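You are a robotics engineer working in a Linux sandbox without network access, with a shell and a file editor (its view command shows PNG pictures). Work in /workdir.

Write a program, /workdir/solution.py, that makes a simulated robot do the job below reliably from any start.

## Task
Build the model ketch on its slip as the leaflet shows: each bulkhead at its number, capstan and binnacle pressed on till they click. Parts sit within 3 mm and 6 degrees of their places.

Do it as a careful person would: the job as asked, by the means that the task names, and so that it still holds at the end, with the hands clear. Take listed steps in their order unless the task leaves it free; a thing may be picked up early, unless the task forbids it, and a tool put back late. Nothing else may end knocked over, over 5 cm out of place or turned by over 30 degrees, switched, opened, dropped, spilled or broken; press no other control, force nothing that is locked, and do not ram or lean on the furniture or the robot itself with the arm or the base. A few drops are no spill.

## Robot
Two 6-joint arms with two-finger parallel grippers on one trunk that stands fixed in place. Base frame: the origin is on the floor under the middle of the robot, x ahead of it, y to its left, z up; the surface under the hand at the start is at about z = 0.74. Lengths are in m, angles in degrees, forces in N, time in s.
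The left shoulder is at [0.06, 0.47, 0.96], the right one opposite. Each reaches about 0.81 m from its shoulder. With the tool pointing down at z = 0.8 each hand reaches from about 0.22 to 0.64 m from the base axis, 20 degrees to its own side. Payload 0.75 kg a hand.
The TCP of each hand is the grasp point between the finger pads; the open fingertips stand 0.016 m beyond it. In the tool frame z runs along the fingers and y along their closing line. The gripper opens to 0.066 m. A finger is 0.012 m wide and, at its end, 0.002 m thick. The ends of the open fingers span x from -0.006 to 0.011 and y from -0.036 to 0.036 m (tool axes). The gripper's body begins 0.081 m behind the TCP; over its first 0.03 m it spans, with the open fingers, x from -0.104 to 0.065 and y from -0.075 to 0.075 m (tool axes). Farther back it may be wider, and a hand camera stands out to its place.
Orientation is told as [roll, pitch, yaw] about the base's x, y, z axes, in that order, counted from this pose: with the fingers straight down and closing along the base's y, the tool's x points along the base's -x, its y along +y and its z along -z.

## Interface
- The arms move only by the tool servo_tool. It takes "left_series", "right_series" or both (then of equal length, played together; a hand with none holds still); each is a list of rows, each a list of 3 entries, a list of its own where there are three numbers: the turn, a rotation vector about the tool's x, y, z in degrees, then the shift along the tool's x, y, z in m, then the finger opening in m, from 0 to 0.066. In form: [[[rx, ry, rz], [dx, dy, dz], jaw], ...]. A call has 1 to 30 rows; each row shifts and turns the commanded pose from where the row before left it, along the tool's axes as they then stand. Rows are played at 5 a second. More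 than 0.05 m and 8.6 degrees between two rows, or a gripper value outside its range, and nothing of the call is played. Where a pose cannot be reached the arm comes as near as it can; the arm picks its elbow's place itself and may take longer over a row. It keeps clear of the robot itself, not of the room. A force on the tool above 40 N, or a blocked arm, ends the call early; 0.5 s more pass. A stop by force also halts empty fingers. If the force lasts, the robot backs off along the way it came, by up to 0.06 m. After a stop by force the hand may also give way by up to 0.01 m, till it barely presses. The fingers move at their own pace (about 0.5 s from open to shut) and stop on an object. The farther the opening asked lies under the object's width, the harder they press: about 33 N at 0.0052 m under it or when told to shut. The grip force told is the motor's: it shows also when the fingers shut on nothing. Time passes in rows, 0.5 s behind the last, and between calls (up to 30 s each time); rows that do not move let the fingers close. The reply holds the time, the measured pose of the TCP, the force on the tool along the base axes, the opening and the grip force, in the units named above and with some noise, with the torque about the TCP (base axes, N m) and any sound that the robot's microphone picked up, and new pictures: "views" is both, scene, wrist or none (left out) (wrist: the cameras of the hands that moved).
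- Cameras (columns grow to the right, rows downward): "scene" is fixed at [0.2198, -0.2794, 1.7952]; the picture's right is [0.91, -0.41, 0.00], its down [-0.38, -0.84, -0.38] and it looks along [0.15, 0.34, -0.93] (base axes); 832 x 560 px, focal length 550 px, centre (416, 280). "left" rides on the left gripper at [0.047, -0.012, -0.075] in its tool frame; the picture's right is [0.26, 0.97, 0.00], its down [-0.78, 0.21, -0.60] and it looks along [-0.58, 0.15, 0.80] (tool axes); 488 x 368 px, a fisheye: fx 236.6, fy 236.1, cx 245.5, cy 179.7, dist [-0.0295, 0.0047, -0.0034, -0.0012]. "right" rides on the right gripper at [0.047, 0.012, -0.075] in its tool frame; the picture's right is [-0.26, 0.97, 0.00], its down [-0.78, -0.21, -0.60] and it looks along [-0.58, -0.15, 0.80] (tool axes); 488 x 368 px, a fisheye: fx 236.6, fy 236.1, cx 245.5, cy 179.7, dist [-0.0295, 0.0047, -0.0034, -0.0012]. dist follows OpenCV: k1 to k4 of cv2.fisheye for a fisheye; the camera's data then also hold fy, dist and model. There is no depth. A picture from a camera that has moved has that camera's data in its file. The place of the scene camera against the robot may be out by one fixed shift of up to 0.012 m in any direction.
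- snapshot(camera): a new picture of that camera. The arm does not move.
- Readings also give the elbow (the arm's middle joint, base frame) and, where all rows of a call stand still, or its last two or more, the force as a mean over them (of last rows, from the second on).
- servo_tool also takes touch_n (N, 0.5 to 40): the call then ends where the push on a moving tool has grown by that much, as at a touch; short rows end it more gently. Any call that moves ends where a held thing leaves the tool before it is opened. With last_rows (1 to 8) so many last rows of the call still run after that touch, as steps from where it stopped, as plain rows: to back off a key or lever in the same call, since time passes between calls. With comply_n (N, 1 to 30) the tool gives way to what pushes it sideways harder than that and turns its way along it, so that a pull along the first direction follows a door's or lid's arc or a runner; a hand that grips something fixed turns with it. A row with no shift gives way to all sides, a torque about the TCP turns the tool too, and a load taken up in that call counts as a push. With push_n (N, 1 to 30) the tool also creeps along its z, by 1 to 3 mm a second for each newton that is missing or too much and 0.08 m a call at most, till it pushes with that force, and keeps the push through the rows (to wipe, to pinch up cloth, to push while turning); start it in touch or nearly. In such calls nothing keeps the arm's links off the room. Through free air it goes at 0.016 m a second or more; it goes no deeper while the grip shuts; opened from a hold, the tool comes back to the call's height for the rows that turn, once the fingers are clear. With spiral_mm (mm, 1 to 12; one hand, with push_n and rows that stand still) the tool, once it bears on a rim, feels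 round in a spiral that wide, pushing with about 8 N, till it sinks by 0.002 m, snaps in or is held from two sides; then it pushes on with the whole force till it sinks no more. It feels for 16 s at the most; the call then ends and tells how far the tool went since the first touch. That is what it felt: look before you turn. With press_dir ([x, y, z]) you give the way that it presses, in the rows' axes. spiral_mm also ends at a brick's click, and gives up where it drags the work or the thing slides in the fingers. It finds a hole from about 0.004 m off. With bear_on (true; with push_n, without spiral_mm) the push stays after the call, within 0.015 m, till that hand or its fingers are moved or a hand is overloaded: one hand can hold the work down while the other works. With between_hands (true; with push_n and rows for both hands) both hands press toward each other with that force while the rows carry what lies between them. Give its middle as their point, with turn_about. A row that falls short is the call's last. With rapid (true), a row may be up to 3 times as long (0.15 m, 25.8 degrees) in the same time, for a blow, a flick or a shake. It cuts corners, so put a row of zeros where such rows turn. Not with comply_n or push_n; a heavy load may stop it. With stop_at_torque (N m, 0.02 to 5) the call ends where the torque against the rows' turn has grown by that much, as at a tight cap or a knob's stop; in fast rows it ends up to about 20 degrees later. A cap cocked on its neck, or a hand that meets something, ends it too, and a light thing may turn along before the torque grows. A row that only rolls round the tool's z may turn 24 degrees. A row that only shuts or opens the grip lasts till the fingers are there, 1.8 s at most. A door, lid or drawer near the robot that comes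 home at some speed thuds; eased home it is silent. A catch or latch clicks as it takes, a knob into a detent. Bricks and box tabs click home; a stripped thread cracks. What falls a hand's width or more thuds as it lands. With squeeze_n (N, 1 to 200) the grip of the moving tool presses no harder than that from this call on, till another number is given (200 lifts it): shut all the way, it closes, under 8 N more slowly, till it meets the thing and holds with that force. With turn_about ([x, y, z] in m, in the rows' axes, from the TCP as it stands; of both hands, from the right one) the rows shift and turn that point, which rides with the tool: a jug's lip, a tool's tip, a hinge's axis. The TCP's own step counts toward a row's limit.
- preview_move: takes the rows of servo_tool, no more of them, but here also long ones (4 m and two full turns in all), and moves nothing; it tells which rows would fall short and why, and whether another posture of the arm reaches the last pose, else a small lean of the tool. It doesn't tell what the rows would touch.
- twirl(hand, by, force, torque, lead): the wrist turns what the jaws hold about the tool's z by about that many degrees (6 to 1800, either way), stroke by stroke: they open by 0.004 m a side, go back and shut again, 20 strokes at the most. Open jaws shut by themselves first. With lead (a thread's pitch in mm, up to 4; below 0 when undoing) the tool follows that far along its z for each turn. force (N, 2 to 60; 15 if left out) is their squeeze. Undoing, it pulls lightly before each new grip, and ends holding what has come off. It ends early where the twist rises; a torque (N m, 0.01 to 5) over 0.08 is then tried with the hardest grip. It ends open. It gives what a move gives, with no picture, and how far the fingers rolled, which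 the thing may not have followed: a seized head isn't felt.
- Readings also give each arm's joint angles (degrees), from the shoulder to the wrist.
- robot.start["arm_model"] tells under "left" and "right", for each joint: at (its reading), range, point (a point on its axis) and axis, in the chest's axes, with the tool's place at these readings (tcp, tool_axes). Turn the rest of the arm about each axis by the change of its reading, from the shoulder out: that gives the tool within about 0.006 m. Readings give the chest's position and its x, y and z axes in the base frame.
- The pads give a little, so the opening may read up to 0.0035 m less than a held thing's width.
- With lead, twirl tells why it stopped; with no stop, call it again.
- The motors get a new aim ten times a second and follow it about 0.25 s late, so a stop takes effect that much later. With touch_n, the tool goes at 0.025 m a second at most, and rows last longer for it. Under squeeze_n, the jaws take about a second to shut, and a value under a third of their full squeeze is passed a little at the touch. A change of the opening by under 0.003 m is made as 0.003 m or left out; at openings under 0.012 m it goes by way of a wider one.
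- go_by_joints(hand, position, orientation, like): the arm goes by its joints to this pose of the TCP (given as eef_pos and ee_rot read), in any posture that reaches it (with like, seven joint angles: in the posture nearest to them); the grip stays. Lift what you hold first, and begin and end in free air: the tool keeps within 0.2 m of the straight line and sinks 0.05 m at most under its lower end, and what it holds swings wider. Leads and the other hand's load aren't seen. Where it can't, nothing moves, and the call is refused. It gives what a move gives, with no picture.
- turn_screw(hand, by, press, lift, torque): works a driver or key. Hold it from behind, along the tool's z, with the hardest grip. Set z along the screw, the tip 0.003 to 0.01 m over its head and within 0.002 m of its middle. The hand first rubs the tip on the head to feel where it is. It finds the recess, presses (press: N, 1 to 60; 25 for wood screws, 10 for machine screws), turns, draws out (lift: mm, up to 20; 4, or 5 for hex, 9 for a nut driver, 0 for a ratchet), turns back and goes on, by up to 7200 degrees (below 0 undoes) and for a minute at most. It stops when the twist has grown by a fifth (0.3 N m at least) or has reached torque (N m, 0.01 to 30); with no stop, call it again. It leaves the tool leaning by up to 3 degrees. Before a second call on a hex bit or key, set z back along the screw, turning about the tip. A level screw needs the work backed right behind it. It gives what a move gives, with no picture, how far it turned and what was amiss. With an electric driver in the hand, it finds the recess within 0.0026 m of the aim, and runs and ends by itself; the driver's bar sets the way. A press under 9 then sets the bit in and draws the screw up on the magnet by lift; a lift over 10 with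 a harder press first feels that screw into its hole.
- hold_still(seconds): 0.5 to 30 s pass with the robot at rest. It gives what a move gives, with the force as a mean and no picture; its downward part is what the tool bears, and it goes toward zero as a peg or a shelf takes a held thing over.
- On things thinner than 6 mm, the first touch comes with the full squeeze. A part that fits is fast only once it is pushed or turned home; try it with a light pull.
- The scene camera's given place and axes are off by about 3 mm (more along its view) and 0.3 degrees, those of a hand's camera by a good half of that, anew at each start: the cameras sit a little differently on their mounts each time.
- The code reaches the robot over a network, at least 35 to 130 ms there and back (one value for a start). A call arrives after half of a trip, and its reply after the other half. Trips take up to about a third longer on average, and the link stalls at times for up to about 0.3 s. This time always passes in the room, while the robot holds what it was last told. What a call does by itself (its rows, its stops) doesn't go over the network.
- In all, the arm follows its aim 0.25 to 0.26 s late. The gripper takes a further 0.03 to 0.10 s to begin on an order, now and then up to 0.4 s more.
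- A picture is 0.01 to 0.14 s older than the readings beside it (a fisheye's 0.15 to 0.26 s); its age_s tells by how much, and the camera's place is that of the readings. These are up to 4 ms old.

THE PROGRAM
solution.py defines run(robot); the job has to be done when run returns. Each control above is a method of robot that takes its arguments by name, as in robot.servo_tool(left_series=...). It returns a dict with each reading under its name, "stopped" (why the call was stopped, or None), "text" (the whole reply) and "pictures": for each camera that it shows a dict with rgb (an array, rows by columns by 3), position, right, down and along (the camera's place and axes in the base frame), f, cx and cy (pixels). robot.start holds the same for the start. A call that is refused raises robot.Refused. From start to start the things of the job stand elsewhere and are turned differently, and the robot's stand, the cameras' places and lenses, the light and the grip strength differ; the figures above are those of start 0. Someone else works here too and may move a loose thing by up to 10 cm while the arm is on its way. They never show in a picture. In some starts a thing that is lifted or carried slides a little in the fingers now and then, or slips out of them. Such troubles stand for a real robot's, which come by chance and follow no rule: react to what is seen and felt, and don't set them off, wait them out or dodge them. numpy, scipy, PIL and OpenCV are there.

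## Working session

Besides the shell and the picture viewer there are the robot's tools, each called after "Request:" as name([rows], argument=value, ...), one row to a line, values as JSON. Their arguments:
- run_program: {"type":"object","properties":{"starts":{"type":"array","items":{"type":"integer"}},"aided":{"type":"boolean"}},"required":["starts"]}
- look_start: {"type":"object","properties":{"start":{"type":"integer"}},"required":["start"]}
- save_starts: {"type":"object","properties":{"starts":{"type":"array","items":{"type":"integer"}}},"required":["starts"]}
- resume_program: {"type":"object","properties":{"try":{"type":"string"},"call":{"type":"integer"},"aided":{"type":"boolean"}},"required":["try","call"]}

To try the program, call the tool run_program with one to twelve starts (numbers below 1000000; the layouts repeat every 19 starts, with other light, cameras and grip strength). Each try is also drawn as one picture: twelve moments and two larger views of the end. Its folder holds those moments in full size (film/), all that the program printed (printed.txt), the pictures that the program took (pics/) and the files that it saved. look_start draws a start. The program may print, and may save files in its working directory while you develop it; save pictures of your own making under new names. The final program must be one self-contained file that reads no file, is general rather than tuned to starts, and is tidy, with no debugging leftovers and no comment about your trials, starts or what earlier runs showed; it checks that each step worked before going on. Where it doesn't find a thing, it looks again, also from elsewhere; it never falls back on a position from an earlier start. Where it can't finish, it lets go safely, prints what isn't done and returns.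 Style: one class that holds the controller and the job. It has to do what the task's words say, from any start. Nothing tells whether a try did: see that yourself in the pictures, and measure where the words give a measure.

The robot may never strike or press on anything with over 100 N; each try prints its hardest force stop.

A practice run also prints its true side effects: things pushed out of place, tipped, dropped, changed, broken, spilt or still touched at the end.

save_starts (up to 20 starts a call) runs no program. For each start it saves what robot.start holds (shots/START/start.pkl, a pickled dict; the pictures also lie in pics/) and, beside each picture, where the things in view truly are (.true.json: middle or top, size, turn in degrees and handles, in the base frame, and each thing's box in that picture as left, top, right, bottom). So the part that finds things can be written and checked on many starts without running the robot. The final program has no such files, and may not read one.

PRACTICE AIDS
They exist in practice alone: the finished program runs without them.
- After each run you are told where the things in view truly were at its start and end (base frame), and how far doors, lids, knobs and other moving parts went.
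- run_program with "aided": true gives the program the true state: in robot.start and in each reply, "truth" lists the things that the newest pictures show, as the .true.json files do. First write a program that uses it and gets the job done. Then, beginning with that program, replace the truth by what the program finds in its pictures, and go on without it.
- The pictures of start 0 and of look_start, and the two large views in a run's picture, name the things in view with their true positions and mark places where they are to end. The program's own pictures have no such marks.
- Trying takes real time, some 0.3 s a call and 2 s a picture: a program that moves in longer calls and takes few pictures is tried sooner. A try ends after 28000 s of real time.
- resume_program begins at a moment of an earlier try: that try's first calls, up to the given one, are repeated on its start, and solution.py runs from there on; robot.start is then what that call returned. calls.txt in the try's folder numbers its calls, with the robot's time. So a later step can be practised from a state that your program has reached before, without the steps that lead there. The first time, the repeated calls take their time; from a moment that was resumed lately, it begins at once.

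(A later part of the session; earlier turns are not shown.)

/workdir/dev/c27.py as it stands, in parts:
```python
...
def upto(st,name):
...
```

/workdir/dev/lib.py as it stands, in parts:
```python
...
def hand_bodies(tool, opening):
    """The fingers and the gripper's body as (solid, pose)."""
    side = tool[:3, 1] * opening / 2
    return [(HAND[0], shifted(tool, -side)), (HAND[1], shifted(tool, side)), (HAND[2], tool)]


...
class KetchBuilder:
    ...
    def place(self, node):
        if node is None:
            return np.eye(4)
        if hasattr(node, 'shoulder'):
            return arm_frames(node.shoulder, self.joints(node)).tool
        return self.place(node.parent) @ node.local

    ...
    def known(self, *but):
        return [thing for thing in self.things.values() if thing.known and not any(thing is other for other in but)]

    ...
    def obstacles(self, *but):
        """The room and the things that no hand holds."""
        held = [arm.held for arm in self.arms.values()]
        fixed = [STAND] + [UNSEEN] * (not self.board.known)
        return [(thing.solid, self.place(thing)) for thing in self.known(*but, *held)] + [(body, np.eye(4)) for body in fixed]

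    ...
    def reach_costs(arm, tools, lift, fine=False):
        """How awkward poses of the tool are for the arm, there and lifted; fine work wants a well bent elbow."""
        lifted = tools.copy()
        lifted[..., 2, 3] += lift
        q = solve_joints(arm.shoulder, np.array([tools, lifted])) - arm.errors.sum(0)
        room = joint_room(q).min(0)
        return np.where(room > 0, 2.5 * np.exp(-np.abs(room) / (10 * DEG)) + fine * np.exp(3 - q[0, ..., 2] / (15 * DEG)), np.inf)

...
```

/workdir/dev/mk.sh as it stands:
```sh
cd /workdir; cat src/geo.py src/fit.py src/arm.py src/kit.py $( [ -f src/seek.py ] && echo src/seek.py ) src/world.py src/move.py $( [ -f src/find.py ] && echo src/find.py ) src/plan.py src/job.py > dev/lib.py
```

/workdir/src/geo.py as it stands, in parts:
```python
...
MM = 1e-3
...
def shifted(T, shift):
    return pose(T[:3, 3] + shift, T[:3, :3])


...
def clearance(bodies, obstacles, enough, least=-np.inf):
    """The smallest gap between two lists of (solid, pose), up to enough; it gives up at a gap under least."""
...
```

```bash
cd /workdir; cat src/world.py; cat dev/harness.py; cat dev/t4.py dev/c27.py dev/c26.py dev/m5.py dev/m7.py dev/par.sh
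```

```text
class KetchBuilder:
    """Builds the ketch: keeps an estimate of the arms, cameras and things, plans the moves and does the job."""

    def __init__(self, robot):
        self.robot = robot
        self.cov = np.zeros((0, 0))
        self.nodes = []
        self.arms = {name: self.add_arm(name) for name in ('left', 'right')}
        self.read(robot.start)
        self.scene = self.add_node(name='scene', arm=None)
        self.put(self.scene, None, make_view(robot.start['pictures']['scene']).told, 8 * MM, 0.3 * DEG)
        self.things = {name: self.add_node(name=name, known=False, lost=True, touched=False, clicked=False, pressed=False,
                                           sights=(), tries=0, snags=0, **kind)
                       for name, kind in make_kit().items()}
        self.bench, self.slip, self.rack, self.board, *self.parts = self.things.values()
        self.deck = self.things['deck']

    # ------------------------------------------------------------ the estimate
    # Cameras and things hang on an arm, on one another or on the room. One Kalman filter holds the errors of them all
    # and of the arms' joint readings, so every picture of a known thing also calibrates the arm that took it.

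    def add_node(self, size=6, **fields):
        slots = np.arange(size) + len(self.cov)
        self.cov = np.pad(self.cov, (0, size))
        self.nodes.append(Record(slots=slots, parent=None, local=np.eye(4), **fields))
        return self.nodes[-1]

    def add_arm(self, name):
        start = self.robot.start
        model, chest = start['arm_model'][name], np.array(start['chest position'])
        arm = self.add_node(12, name=name, shoulder=chest + model['point'][1], errors=np.zeros((2, 6)), q=None,
                            aim=None, synced=False, jaw=WIDEST, held=None, calibrated=False)
        self.cov[arm.slots, arm.slots] = np.r_[JOINT_OFFSETS, JOINT_WOBBLE] ** 2
        lens = make_view(start['pictures'][name])
        arm.mount = inverse(read_pose(start[name + '_eef_pos'], start[name + '_ee_rot'])) @ lens.told
        arm.camera = self.add_node(name=name, arm=arm, lens=lens)
        self.put(arm.camera, arm, arm.mount, 1.5 * MM, 0.2 * DEG)
        return arm

    def read(self, reply):
        """Take in the readings of a reply."""
        for name, arm in self.arms.items():
            self.set_joints(arm, read_pose(reply[name + '_eef_pos'], reply[name + '_ee_rot']))
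            arm.width = reply[name + '_width']
            if arm.held and any(sound in reply['text'] for sound in ('snap', 'click')):
                arm.held.clicked = True
        self.reply = reply

    def set_joints(self, arm, tool):
        """The part of a joint's error that depends on the posture is forgotten as the arm moves."""
        q = solve_joints(arm.shoulder, tool)
        kept = 1.0 if arm.q is None else np.exp(-np.linalg.norm(q - arm.q) / (60 * DEG))
        slots = arm.slots[6:]
        self.cov[slots] *= kept
        self.cov[:, slots] *= kept
        self.cov[slots, slots] += (1 - kept ** 2) * JOINT_WOBBLE ** 2
        arm.errors[1] *= kept
        arm.q = q

    @staticmethod
    def joints(arm):
        """The true joint angles."""
        return arm.q + arm.errors.sum(0)

    def place(self, node):
        if node is None:
            return np.eye(4)
        if hasattr(node, 'shoulder'):
            return arm_frames(node.shoulder, self.joints(node)).tool
        return self.place(node.parent) @ node.local

    def put(self, node, parent, local, shift, angle):
        """Start a node's estimate afresh; shift and angle are its standard deviations in the parent's axes."""
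        node.parent, node.local, node.known, node.lost = parent, local, True, False
        self.cov[node.slots] = self.cov[:, node.slots] = 0
        self.loosen(node, shift, angle)

    def hang(self, node, parent, shift, angle):
        """Hang a node on another parent, where it is."""
        self.put(node, parent, inverse(self.place(parent)) @ self.place(node), shift, angle)

    def loosen(self, node, shift, angle, pivot=None):
        """Allow that the node has shifted, and turned about a point of its parent; a round thing's spin never shows."""
        spread = swing(node.local, node.local[:3, 3] if pivot is None else pivot, shift, angle)
        if len(getattr(node, 'turns', ())) > 2:
            spread[3:] -= np.outer(node.local[:3, 2], node.local[:3, 2] @ spread[3:])
        self.cov[np.ix_(node.slots, node.slots)] += spread @ spread.T

    def motions(self, node, point):
        """How each of the filter's errors shifts and turns a point that rides on the node."""
        out = np.zeros((6, len(self.cov)))
        while node is not None:
            if hasattr(node, 'shoulder'):
                frames = arm_frames(node.shoulder, self.joints(node))
                out[:, node.slots] = np.tile(np.c_[np.cross(frames.axes, point - frames.points), frames.axes].T, 2)
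            else:
                axes = self.place(node.parent)[:3, :3]
                out[:3, node.slots[:3]] = out[3:, node.slots[3:]] = axes
                out[:3, node.slots[3:]] = np.cross(axes.T, point - self.place(node)[:3, 3]).T
            node = node.parent
        return out

    def correct(self, errors):
        for node in self.nodes:
            if hasattr(node, 'shoulder'):
                node.errors += errors[node.slots].reshape(2, 6)
            else:
                node.local = nudged(node.local, errors[node.slots])

    # ------------------------------------------------------------ looking

    def known(self, *but):
        return [thing for thing in self.things.values() if thing.known and not any(thing is other for other in but)]

    def shapes(self, *but):
        return [(thing.shape, self.place(thing)) for thing in self.known(self.bench, *but)]

    def take_view(self, camera, picture):
        view = make_view(picture)
        view.camera = camera
        if camera.arm:
            self.set_joints(camera.arm, view.told @ inverse(camera.arm.mount))
        return view

    def set_screens(self, view):
        """Bring the view's pose up to date and note what the hands hide in it."""
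        view.pose = self.place(view.camera)
        view.screens = [screen for arm in self.arms.values() for screen in self.screens(arm, own=arm is view.camera.arm)]

    def screens(self, arm, q=None, own=False):
        frames = arm_frames(arm.shoulder, self.joints(arm) if q is None else q)
        return [(hand_screen(round(arm.width, 3), own), frames.tool)] + [(FOREARM, frames.forearm)] * (not own)

    def measure(self, view, thing, least=0.5):
        """Fit a thing to a picture and, if it fits, let the filter learn from it."""
        for final in (False, True):
            self.set_screens(view)
            prior = self.place(thing)
            motions = self.motions(thing, prior[:3, 3]) - self.motions(view.camera, prior[:3, 3])
            cov = motions @ self.cov @ motions.T + np.diag(MODEL_ERROR ** 2)
            fit = match_shape(view, thing.shape, prior, np.linalg.cholesky(cov), self.shapes(thing))
            fit.good = fit.count >= 15 and fit.share >= least
            if not fit.good:
                return fit
            gain, step = self.cov @ motions.T @ np.linalg.inv(cov), difference(fit.pose, prior)
            self.correct(gain @ step)
            if final or np.linalg.norm(step[3:]) < 1.5 * DEG:
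                self.cov -= gain @ (cov - fit.cov) @ gain.T
                self.cov = (self.cov + self.cov.T) / 2
                self.set_screens(view)
                return fit

    def snap(self, camera):
        return self.take_view(camera, self.robot.snapshot(camera=camera.name)['pictures'][camera.name])

    def observe(self, view, *things):
        """Measure things and what they stand on; tells for each whether it was seen (None: out of sight)."""
        links = []
        for thing in things:
            line = []
            while thing is not None and not hasattr(thing, 'shoulder'):
                line, thing = [thing] + line, thing.parent
            links += [link for link in line if not any(link is other for other in links)]
        fits = {thing.name: self.measure(view, thing) for thing in links}
        return {name: True if fit.good else False if fit.count >= 30 else None for name, fit in fits.items()}


import pickle, time, traceback
np.set_printoptions(precision=1, suppress=True, linewidth=200)
WID={50:1,80:2,98:3,106:4,102:5,90:6,70:7}
def tkey(t):
    n=t['name']
    if n=='bulkhead': return 'bulkhead %d'%WID[round(t['size'][1]*1000)]
    return {'keel building slip':'slip','ship deck':'deck','ship cabin':'cabin','bulkhead board':'rack','ship fittings board':'board','ketch leaflet':'leaflet'}.get(n,n)
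class Spy:
    def __init__(s,robot): s.r=robot; s.start=robot.start; s.Refused=robot.Refused; s.n=0; s.T={}; s.eat(robot.start); s.dev=None
    def eat(s,rep):
        for t in rep.get('truth',None) or []: s.T[tkey(t)]=t
    def __getattr__(s,name):
        f=getattr(s.r,name)
        def call(**kw):
            rep=f(**kw); s.n+=1; s.eat(rep)
            extra=[l for l in rep['text'].split('\n') if l and not l.startswith(('left_','right_','chest','time_s')) and 'joints allow' not in l] if name!='snapshot' else []
            if extra or rep.get('stopped'): s.dev.note('REPLY',name,rep.get('stopped'),extra)
            return rep
        return call
class Dev(KetchBuilder):
    def __init__(s,robot):
        s.f=open('log.txt','w'); s.g=open('steps.txt','w'); s.shots=[]; s.t0=time.time(); spy=Spy(robot); spy.dev=s
        if RESUME:
            s.robot=spy; spy.n,st=pickle.load(open(RESUME,'rb')); vars(s).update(st)
            for n,k in make_kit().items():
                vars(s.things[n]).update(k)
                for f in('pressed','snags'): vars(s.things[n]).setdefault(f,0)
        else: super().__init__(spy)
    def note(s,*a,file=None):
        print('[%d]'%s.robot.n,*['%.2f'%x if isinstance(x,float) else x for x in a],file=file or s.f,flush=True)
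        if not file: s.note(*a,file=s.g)
    def snap(s,camera):
        v=super().snap(camera); v.n=s.robot.n; v.fits={}
        v.truth=dict(s.robot.T); s.shots.append(dict(n=v.n,cam=camera.name,view=v))
        if len(s.shots)>4: x=s.shots[-5]; x['view']=Record(**{k:w for k,w in vars(x['view']).items() if k not in('smooth','screens','camera','maps','tones','free')})
        return v
    def measure(s,view,thing,*a,**k):
        before=s.place(thing)
        fit=super().measure(view,thing,*a,**k); d=difference(fit.pose,before)
        s.note('   see',view.camera.name,thing.name,'%.2f/%d'%(fit.share,fit.count),'ok' if fit.good else 'BAD','%.1fmm %.1fdeg'%(np.linalg.norm(d[:3])/MM,np.linalg.norm(d[3:])/DEG),file=s.g)
        if hasattr(view,'fits'):
            view.fits[thing.name]=(fit.pose,fit.share,fit.count); view.poses={t.name:s.place(t) for t in s.known()}
            view.hands={n:(a.width,s.place(a),a.held and a.held.name) for n,a in s.arms.items()}; view.pose=s.place(view.camera)
        return fit
    def step_down(s,arm,node,goal,step,*a,**k):
        super().step_down(arm,node,goal,step,*a,**k); d=difference(s.place(node),goal)
        s.note('      step',d[:3]/MM,d[3:]/DEG,'lag %.1f'%(s.lag(arm)/MM),'F',s.reply[arm.name+'_wrist_force'],'w %.1f'%(arm.width/MM),file=s.g)
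    def taus(s,arm):
        fr=arm_frames(arm.shoulder,arm.q); F=np.array(s.reply[arm.name+'_wrist_force']); M=np.array(s.reply[arm.name+'_wrist_torque'])
        return np.cross(fr.axes,fr.tool[:3,3]-fr.points)@F+fr.axes@M
    def play(s,arm,aims,*a,**k):
        try: super().play(arm,aims,*a,**k)
        finally:
            if VERBOSE: s.note('        play',len(aims),'q',' '.join('%.2f'%x for x in arm.q/DEG),'lead',' '.join('%.2f'%x for x in (solve_joints(arm.shoulder,arm.aim)-arm.q)/DEG),'tau',' '.join('%.2f'%x for x in s.taus(arm)),file=s.g)
    def press(s,arm,tool,force):
        super().press(arm,tool,force); d=difference(s.place(arm),tool)
        s.note('      press',d[:3]/MM,d[3:]/DEG,'lag %.1f'%(s.lag(arm)/MM),'F',s.reply[arm.name+'_wrist_force'],'w %.1f'%(arm.width/MM),file=s.g)
    def travel(s,arm,goal):
        s.note('travel',arm.name,brief(goal),file=s.g)
        try: super().travel(arm,goal)
        except RuntimeError as e:
            if 'no free' in str(e): s.stuck=(arm.name,goal); s.checkpoint('stuck%d'%s.robot.n)
            raise
    def true_err(s,thing):
        t=s.robot.T.get(thing.name)
        return '' if t is None else ((s.middle(thing)-t['centre'])/MM).round(1)
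    def find(s,thing,*a):
        t=time.process_time(); super().find(thing,*a); s.note('found',thing.name,brief(s.place(thing)),s.true_err(thing),'%.0fs'%(time.process_time()-t))
    def feel_in(s,arm,part,goal):
        n=s.robot.n; r=super().feel_in(arm,part,goal); d=difference(s.place(part),goal); s.note('feel',r,s.robot.n-n,d[:3]/MM,'q3 %.0f'%(arm.q[2]/DEG)); return r
    def mount(s,part):
        s.checkpoint(part.name); ok=super().mount(part)
        m=s.misfit(part); s.note('MOUNTED' if ok else 'FAILED',part.name,m[:3]/MM,m[3:]/DEG,'sim %.0f cpu %.0f'%(s.reply['time_s'],time.process_time())); return ok
    def advance(s,part):
        try: super().advance(part)
        except Exception as e: s.note('TROUBLE',repr(e)); raise
    def checkpoint(s,tag):
        st={k:v for k,v in vars(s).items() if k not in('robot','f','g','shots','t0')}; st['reply']={k:v for k,v in s.reply.items() if k!='pictures'}
        pickle.dump((s.robot.n,st),open('cp_%s.pkl'%tag.replace(' ',''),'wb')); s.note('== checkpoint',tag)
    def save(s):
        out=[]
        for x in s.shots:
            v=x['view']; out.append({k:getattr(v,k) for k in vars(v) if k not in('smooth','screens','camera','maps','tones','free')}|dict(cam=x['cam']))
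        pickle.dump(out,open('shots.pkl','wb')); pickle.dump(s.robot.T,open('truth.pkl','wb')); s.note('calls',s.robot.n,'pictures',len(out),'sim %.0f'%s.reply['time_s'],'real %.0f'%(time.time()-s.t0),'cpu %.0f'%time.process_time())
    def from_truth(s):
        for a in s.arms.values(): s.rest(a)
        v=s.snap(s.scene); T=s.robot.T
        flat=((2*MM,2*MM,.3*MM),(.1*DEG,.1*DEG,1*DEG))
        fp=lambda t,z,dy=0: flat_pose(*t['centre'][:2],z,(t['yaw']+dy)*DEG)
        s.put(s.slip,None,fp(T['slip'],TABLE),*flat); s.put(s.rack,None,fp(T['bulkhead 5'],TABLE),*flat)
        s.put(s.board,None,fp(T['deck'],TABLE)@pose((.002,-.048,0)),*flat)
        for k,n in enumerate([3,6,1,5,7,2,4]): s.put(s.things['bulkhead %d'%n],s.rack,pose((RACK_PLACES[k]*MM,0,MAT*MM)),(.3*MM,1*MM,.2*MM),(.3*DEG,.5*DEG,.3*DEG))
        s.put(s.things['deck'],None,fp(T['deck'],.748)@pose((.003,0,0)),*flat)
        for n in('short mast','tall mast','cabin','dinghy','capstan','binnacle'):
            t=T[n]; P=fp(t,t['foot_top_z'][0])
            if n=='binnacle' and t['tilt']>60: P=pose(t['centre'],turn(X*90*DEG))@pose((0,0,-.016))
            s.put(s.things[n],None,P,(1.5*MM,1.5*MM,.5*MM),(.5*DEG,.5*DEG,2*DEG))
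        s.put(s.bench,None,flat_pose(*(s.place(s.board)[:2,3]+(.187,.333)),TABLE,0),(.02,.02,.3*MM),(.05*DEG,.05*DEG,1*DEG))
        for b in(s.slip,s.rack,s.board,s.bench): s.measure(v,b,.3)
def brief(x):
    if isinstance(x,Record): return getattr(x,'name','rec')
    if isinstance(x,np.ndarray): return '(%.3f %.3f %.3f y%.0f t%.0f)'%(*x[:3,3],yaw_of(x)/DEG,np.arccos(min(abs(x[2,2]),1))/DEG) if x.shape==(4,4) else 'arr'
    if isinstance(x,(tuple,list)): return '['+' '.join(map(brief,x[:4]))+']' if not(x and isinstance(x[0],list)) else 'list'
    return '%.2f'%x if isinstance(x,float) else str(x)
def traced(name,short):
    def f(s,*a,**k):
        t=time.process_time(); n=s.robot.n
        if not name.startswith('plan'): s.note(name,*map(brief,a),file=None if short else s.g)
        r=getattr(KetchBuilder,name)(s,*a,**k)
        if name.startswith('plan'): s.note(name,*map(brief,a),'->',brief(r),'%.1fs'%(time.process_time()-t),file=None if short else s.g)
        return r
    if hasattr(KetchBuilder,name): setattr(Dev,name,f)
for n in('plan_carry','plan_stand','plan_relay','drag','put_down','examine','verify','hand_over','plan_detour','push_again','set_aside'): traced(n,True)
for n in('take','fit','look','overview','close_in','see_held','push_home','let_go','check_seat','withdraw','plan_fit','recover'): traced(n,False)
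RESUME=None
VERBOSE=False
def run(robot):
    d=Dev(robot)
    try: main(d)
    except Exception: d.note(traceback.format_exc())
    d.save(); print('\n'*3000)
from tools import *
import glob
class Dry(KetchBuilder):
    def drag(s,base,goal):
        d=difference(goal,s.place(base)); s.out.append('[%s %.0f,%.0f,%.0f]'%(base.name,d[0]*100,d[1]*100,d[5]/DEG)); base.local=goal
    def take(s,arm,thing,turned,k):
        thing.local=thing.local@thing.turns[turned]; s.k=k
def dry(path):
    K=restore(path); K.__class__=Dry; K.out=[]
    for a in K.arms.values(): a.q=REST-a.errors.sum(0); a.width=WIDEST
    for p in K.parts:
        if not p.lost and K.seated(p): continue
        nm=p.name.replace('bulkhead ','b')[:5]
        try:
            cost=None; arm=K.seize(p); pick=K.best_turns(K.pick_options(p))[int(arm.name=='right'),K.k]; K.hang(p,arm,MM,DEG); p.local=inverse(p.grasps.poses[0,K.k]); arm.held=p; arm.width=p.grasps.widths[K.k]
            fit=K.fit_costs(p)[int(arm.name=='right'),K.k]; t=K.plan_fit(arm,p)
            if t is None:
                d=K.plan_detour(arm,p,inverse(p.local),arm.width); K.out.append('%s:%s%.1f>%s'%(nm,arm.name[0],pick,d and d[0].__name__))
            else:
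                q=solve_joints(arm.shoulder,K.seat(p)@t@inverse(p.local))
                K.out.append('%s:%s%.1f+%.1f'%(nm,arm.name[0],pick,fit)+('(q%.0f)'%(q[2]/DEG) if q[2]<65*DEG else ''))
            arm.held=None; arm.width=WIDEST
        except LookupError as e: K.out.append(nm+':NONE!!')
        K.put(p,K.things[p.host],p.seat,MM,DEG); p.clicked=True
    return ' '.join(K.out)
if __name__=='__main__':
  for st in sys.argv[1:]:
    path='/workdir/runs/021_start0/cp_bulkhead1.pkl' if st=='0' else sorted(glob.glob(f'/workdir/runs/02[34]_start{st}/cp_survey.pkl'))[-1]
    t=time.time(); print(st,dry(path),'%.0fs'%(time.time()-t),flush=True)
from t4 import *
from c26 import cp
def upto(st,name):
    K=restore(cp(st)); K.__class__=Dry; K.out=[]
    for a in K.arms.values(): a.q=REST-a.errors.sum(0); a.width=WIDEST
    for p in K.parts:
        if p.name==name: break
        if p.name in('bulkhead 1','deck'): K.make_room(p)
        K.put(p,K.things[p.host],p.seat,MM,DEG); p.clicked=True
    if len(p.turns) > 2 and abs(K.place(p)[2, 2]) < 0.95:
        axes = K.place(p); p.local = p.local @ flat_pose(0, 0, 0, np.arctan2(axes[2, 1], axes[2, 0]))
    return K,p
def table(K,p):
    g=p.grasps; tilt=np.degrees(np.arccos(-g.poses[0,:,2,2].clip(-1,1))).round(); key=[(int(t),round(w/MM),round(T[2,3]/MM+17*T[2,2],-1)) for t,w,T in zip(tilt,g.widths,g.poses[0])]
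    pk=K.best_turns(K.pick_options(p)); se=K.best_turns(K.seat_options(p)); rp=K.pick_options(p).reach.min(1)
    out=[]
    for q in sorted(set((a,b) for a,b,c in key)):
        m=np.array([(a,b)==q for a,b,c in key]); f=lambda x:'-' if not np.isfinite(x) else '%.1f'%x
        out.append('%d/%d:%s%s|%s,%s'%(*q,f(pk[1,m].min()),'' if np.isfinite(rp[1,m].min()) else 'R',f(se[1,m].min()),f(se[0,m].min())))
    return ' '.join(out)
if __name__=='__main__':
    for a in sys.argv[1:]:
        st,name=a.split(':'); K,p=upto(int(st),name.replace('_',' ')); print(a,table(K,p),flush=True)
from tools import *
import glob
def cp(st): return '/workdir/runs/021_start0/cp_bulkhead1.pkl' if st==0 else sorted(glob.glob(f'/workdir/runs/02[34]_start{st}/cp_survey.pkl'))[-1]
COL={'binnacle':(0,200,255),'capstan':(90,90,90),'cabin':(40,40,160),'dinghy':(230,230,230),'board':(60,120,60),'deck':(120,180,220)}
def top(K,extra=(),x=(.18,.74),y=(-.5,-.1),s=800,label=''):
    im=np.full((int((x[1]-x[0])*s),int((y[1]-y[0])*s),3),160,np.uint8)
    px=lambda P:np.c_[(y[1]-P[:,1])*s,(x[1]-P[:,0])*s].astype(np.int32)
    for t in K.known(K.bench):
        for k,b in enumerate(t.shape.blocks):
            c=COL.get(t.name,(30,90,180)) if not(t.name=='board' and k) else (120,170,200)
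            cv2.fillConvexPoly(im,cv2.convexHull(px(apply(K.place(t),b.corners))),c)
        if t.name in('binnacle','capstan'): P=px(apply(K.place(t),np.array([[0,0,0],[0,0,.05]]))); cv2.arrowedLine(im,tuple(P[0]),tuple(P[1]),(255,0,0),1)
    cv2.circle(im,tuple(px(np.array([[.06,-.47]]))[0]),int(.585*s),(0,0,255),1); cv2.putText(im,label,(4,16),0,.6,(0,0,0),2)
    return im
if __name__=='__main__':
    grid([top(restore(cp(st)),label=str(st)) for st in(0,1,2,3,4,5,10,11,12,13,14,15,16,17,18)],5,'/workdir/v/a.png')
def main(d):
    if not RESUME:
        d.survey(); d.note('SURVEY sim %.0f'%d.reply['time_s'],[a.errors[0]/DEG for a in d.arms.values()])
    else: d.read(d.robot.start)
    for p in d.parts:
        if (p.lost or not d.seated(p)) and not d.mount(p): break
    for a in d.arms.values(): d.rest(a)
def main(d):
    d.survey(); d.note('SURVEY sim %.0f'%d.reply['time_s'],[a.errors[0]/DEG for a in d.arms.values()])
    d.note('errs',{p.name:d.true_err(p) for p in d.parts[7:]})
    d.checkpoint('survey')
# usage: par.sh script a b c ... : runs halves in parallel
s=$1; shift; n=$#; h=$(( (n+1)/2 )); A=""; B=""; i=0
for x in "$@"; do i=$((i+1)); if [ $i -le $h ]; then A="$A $x"; else B="$B $x"; fi; done
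export OMP_NUM_THREADS=1 OPENBLAS_NUM_THREADS=1
python3 $s $A > /tmp/a.txt 2>&1 & python3 $s $B > /tmp/b.txt 2>&1; wait; cat /tmp/a.txt /tmp/b.txt
```

```bash
cd /workdir; cp -r src bak/ctx7; sh dev/mk.sh; cd dev; python3 c26.py; cat ed.py; cat use.sh; ls ../runs | tail -25
```

```text
def sub(p,*pairs):
    p='/workdir/src/'+p if '/' not in p else p
    s=open(p).read()
    for a,b in zip(pairs[::2],pairs[1::2]):
        assert s.count(a)==1,(p,a,s.count(a)); s=s.replace(a,b)
    open(p,'w').write(s)
def cut(p,start,end,new):
    """replace from start (inclusive) up to end (exclusive; None = end of file)"""
    p='/workdir/src/'+p if '/' not in p else p
    s=open(p).read(); assert s.count(start)==1,(p,start,s.count(start)); i=s.index(start); j=len(s) if end is None else s.index(end,i+1)
    open(p,'w').write(s[:i]+new+s[j:])
cd /workdir; sh dev/mk.sh; cat dev/lib.py dev/harness.py dev/$1.py > solution.py; python3 -m pyflakes solution.py 2>/dev/null | head; python3 -c "import ast;ast.parse(open('solution.py').read())"
021_start0
021_start1
021_start3
021_start7
022_start0
023_start1
023_start10
023_start2
023_start3
023_start4
023_start5
023_start6
023_start7
023_start8
023_start9
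024_start10
024_start11
024_start12
024_start13
024_start14
024_start15
024_start16
024_start17
024_start18
024_start5
```

View /workdir/v/a.png

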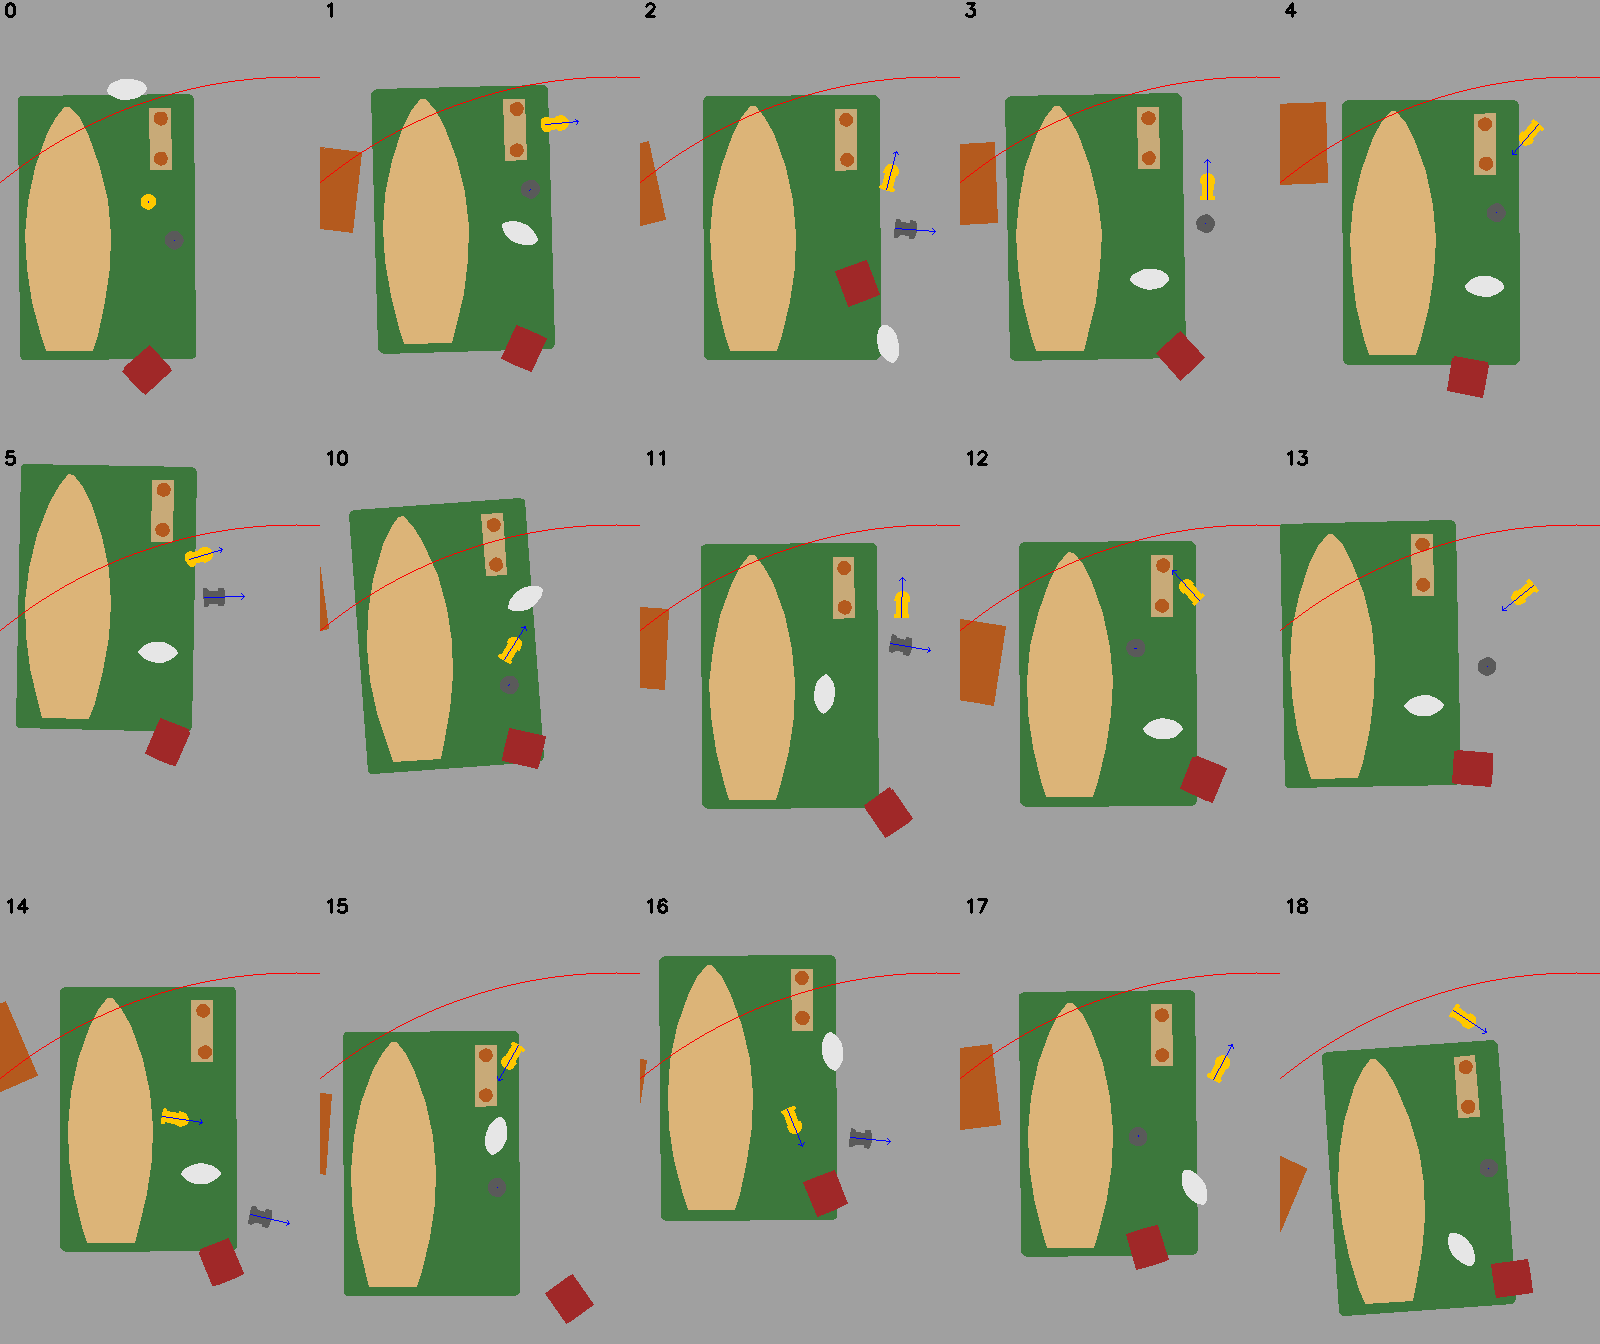

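```bash
cd /workdir; grep -n "def clearance" -A32 src/geo.py; grep -n "def cheapest" -A18 src/*.py; grep -n "def solid" -A22 src/geo.py; cat > dev/c28.py <<'E'
from c27 import *
st,name=sys.argv[1].split(':'); K,p=upto(int(st),name); arm=K.arms['right']; at=K.place(p); print(at.round(3))
names=[t.name for t in K.known(p)]+['stand']; obs=K.obstacles(p)+[(p.solid,at)]; names.append('self')
for k in range(len(p.grasps.widths)):
    T=at@p.grasps.poses[0,k]; r=K.reach_costs(arm,T[None],.07)[0]
    if not np.isfinite(r) or T[2,2]>-.2: continue
    g=[min(clearance(hand_bodies(shifted(T,Z*h),p.grasps.widths[k]+.013),[o],.007) for h in(0,.015,.03,.045)) for o in obs]
    print(k,'%.0f'%np.degrees(np.arccos(-p.grasps.poses[0,k,2,2])),'%.1f'%r,{n:round(x/MM,1) for n,x in zip(names,g) if x<.003})
E
cd dev; python3 c28.py 3:binnacle
```

```text
209:def clearance(bodies, obstacles, enough, least=-np.inf):
210-    """The smallest gap between two lists of (solid, pose), up to enough; it gives up at a gap under least."""
211-    gap = enough
212-    centres = np.array([apply(B, b.centre) for b, B in obstacles])
213-    radii = np.array([b.radius for b, _ in obstacles])
214-    for a, A in bodies:
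215-        for k in np.flatnonzero(np.linalg.norm(centres - apply(A, a.centre), axis=1) < radii + a.radius + gap):
216-            b, B = obstacles[k]
217-            for body, other, T in ((b, a, inverse(B) @ A), (a, b, inverse(A) @ B)):
218-                points, reach = apply(T, other.points), max(gap, 0)
219-                points = points[((points > body.low - reach) & (points < body.high + reach)).all(1)]
220-                if not len(points):
221-                    continue
222-                heights = body.normals @ points.T + body.offsets[:, None]
223-                gap = min(gap, np.maximum.reduceat(heights, body.starts).min())
224-                if gap < least:
225-                    return gap
226-    return gap
227-
228-
229-# ---------------------------------------------------------------- pictures
230-
231-def make_view(picture):
232-    """A picture with its camera, ready for measuring."""
233-    axes = Rotation.from_matrix(np.column_stack([picture[k] for k in ('right', 'down', 'along')])).as_matrix()
234-    rgb = np.ascontiguousarray(picture['rgb'])
235-    fisheye = picture.get('model') == 'fisheye'
236-    return Record(rgb=rgb, smooth=cv2.GaussianBlur(rgb.astype(np.float32), (0, 0), 0.6), fisheye=fisheye,
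237-                  focal=np.array([picture['f'], picture.get('fy', picture['f'])], float),
238-                  centre=np.array([picture['cx'], picture['cy']], float) - 0.5,
239-                  dist=np.asarray(picture['dist'], float) if fisheye else None,
240-                  told=pose(picture['position'], axes), pose=pose(picture['position'], axes), screens=[], maps={})
241-
src/geo.py:74:def cheapest(costs, further):
src/geo.py-75-    """The index of the lowest cost and that cost, given further costs that are only worked out where they matter."""
src/geo.py-76-    found, best = None, np.inf
src/geo.py-77-    for flat in np.argsort(costs, axis=None):
src/geo.py-78-        index = np.unravel_index(flat, costs.shape)
src/geo.py-79-        if costs[index] >= best:
src/geo.py-80-            break
src/geo.py-81-        total = costs[index] + further(*index)
src/geo.py-82-        if total < best:
src/geo.py-83-            found, best = index, total
src/geo.py-84-    return found, best
src/geo.py-85-
src/geo.py-86-
src/geo.py-87-# ---------------------------------------------------------------- shapes
src/geo.py-88-# A shape is a list of edges (two ends, the normals of the two faces, sharp or not) to be matched with pictures,
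src/geo.py-89-# and a list of convex blocks that hide what lies behind them. Sizes are given in mm.
src/geo.py-90-
src/geo.py-91-def block(points):
src/geo.py-92-    points = np.asarray(points, float) * MM
192:def solid(blocks, step=4 * MM):
193-    """Convex blocks made ready for measuring gaps: their planes, and points along their edges."""
194-    points = [b.corners for b in blocks]
195-    for b in blocks:
196-        hull = ConvexHull(b.corners)
197-        normals = hull.equations[:, :3]
198-        face, k = np.nonzero(np.sum(normals[:, None] * normals[hull.neighbors], 2) < 0.9999)
199-        for p, q in zip(b.corners[hull.simplices[face, k - 1]], b.corners[hull.simplices[face, k - 2]]):
200-            points.append(np.linspace(p, q, min(int(np.linalg.norm(q - p) / step), 100) + 2))
201-    points = np.concatenate(points)
202-    low, high = points.min(0), points.max(0)
203-    points = points[np.unique(np.round(points / min(0.6 * step, 3 * MM)), axis=0, return_index=True)[1]]
204-    return Record(points=points, low=low, high=high, centre=(low + high) / 2, radius=np.linalg.norm(high - low) / 2,
205-                  normals=np.concatenate([b.normals for b in blocks]), offsets=np.concatenate([b.offsets for b in blocks]),
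206-                  starts=np.cumsum([0] + [len(b.offsets) for b in blocks[:-1]]))
207-
208-
209-def clearance(bodies, obstacles, enough, least=-np.inf):
210-    """The smallest gap between two lists of (solid, pose), up to enough; it gives up at a gap under least."""
211-    gap = enough
212-    centres = np.array([apply(B, b.centre) for b, B in obstacles])
213-    radii = np.array([b.radius for b, _ in obstacles])
214-    for a, A in bodies:
[[-0.075 -0.01   0.997  0.491]
 [ 0.001 -1.    -0.01  -0.409]
 [ 0.997  0.     0.075  0.747]
 [ 0.     0.     0.     1.   ]]
27 52 1.6 {'bench': np.float64(-2.9), 'short mast': np.float64(-5.1), 'tall mast': np.float64(-5.1), 'self': np.float64(0.0)}
28 52 1.7 {'bench': np.float64(-1.0), 'short mast': np.float64(-4.4), 'tall mast': np.float64(-5.1), 'self': np.float64(0.5)}
29 52 1.7 {'bench': np.float64(-1.0), 'short mast': np.float64(-4.1), 'tall mast': np.float64(-5.1), 'self': np.float64(0.4)}
33 65 0.5 {'bench': np.float64(-3.3), 'short mast': np.float64(-9.3), 'tall mast': np.float64(0.4), 'self': np.float64(0.7)}
34 65 0.5 {'bench': np.float64(-0.5), 'short mast': np.float64(-9.3), 'tall mast': np.float64(-0.6), 'self': np.float64(0.5)}
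35 65 0.5 {'bench': np.float64(2.3), 'short mast': np.float64(-9.3), 'tall mast': np.float64(-1.6), 'self': np.float64(0.8)}
39 78 0.2 {'bench': np.float64(-3.0), 'short mast': np.float64(-9.3), 'self': np.float64(0.7)}
40 78 0.2 {'bench': np.float64(-0.1), 'short mast': np.float64(-9.3), 'self': np.float64(1.2)}
41 78 0.2 {'bench': np.float64(2.9), 'short mast': np.float64(-9.3), 'self': np.float64(0.5)}
45 90 0.2 {'bench': np.float64(-3.1), 'short mast': np.float64(-7.1), 'self': np.float64(0.6)}
46 90 0.2 {'bench': np.float64(-0.1), 'short mast': np.float64(-7.1), 'self': np.float64(0.6)}
47 90 0.2 {'bench': np.float64(2.9), 'short mast': np.float64(-7.1), 'self': np.float64(0.6)}
```

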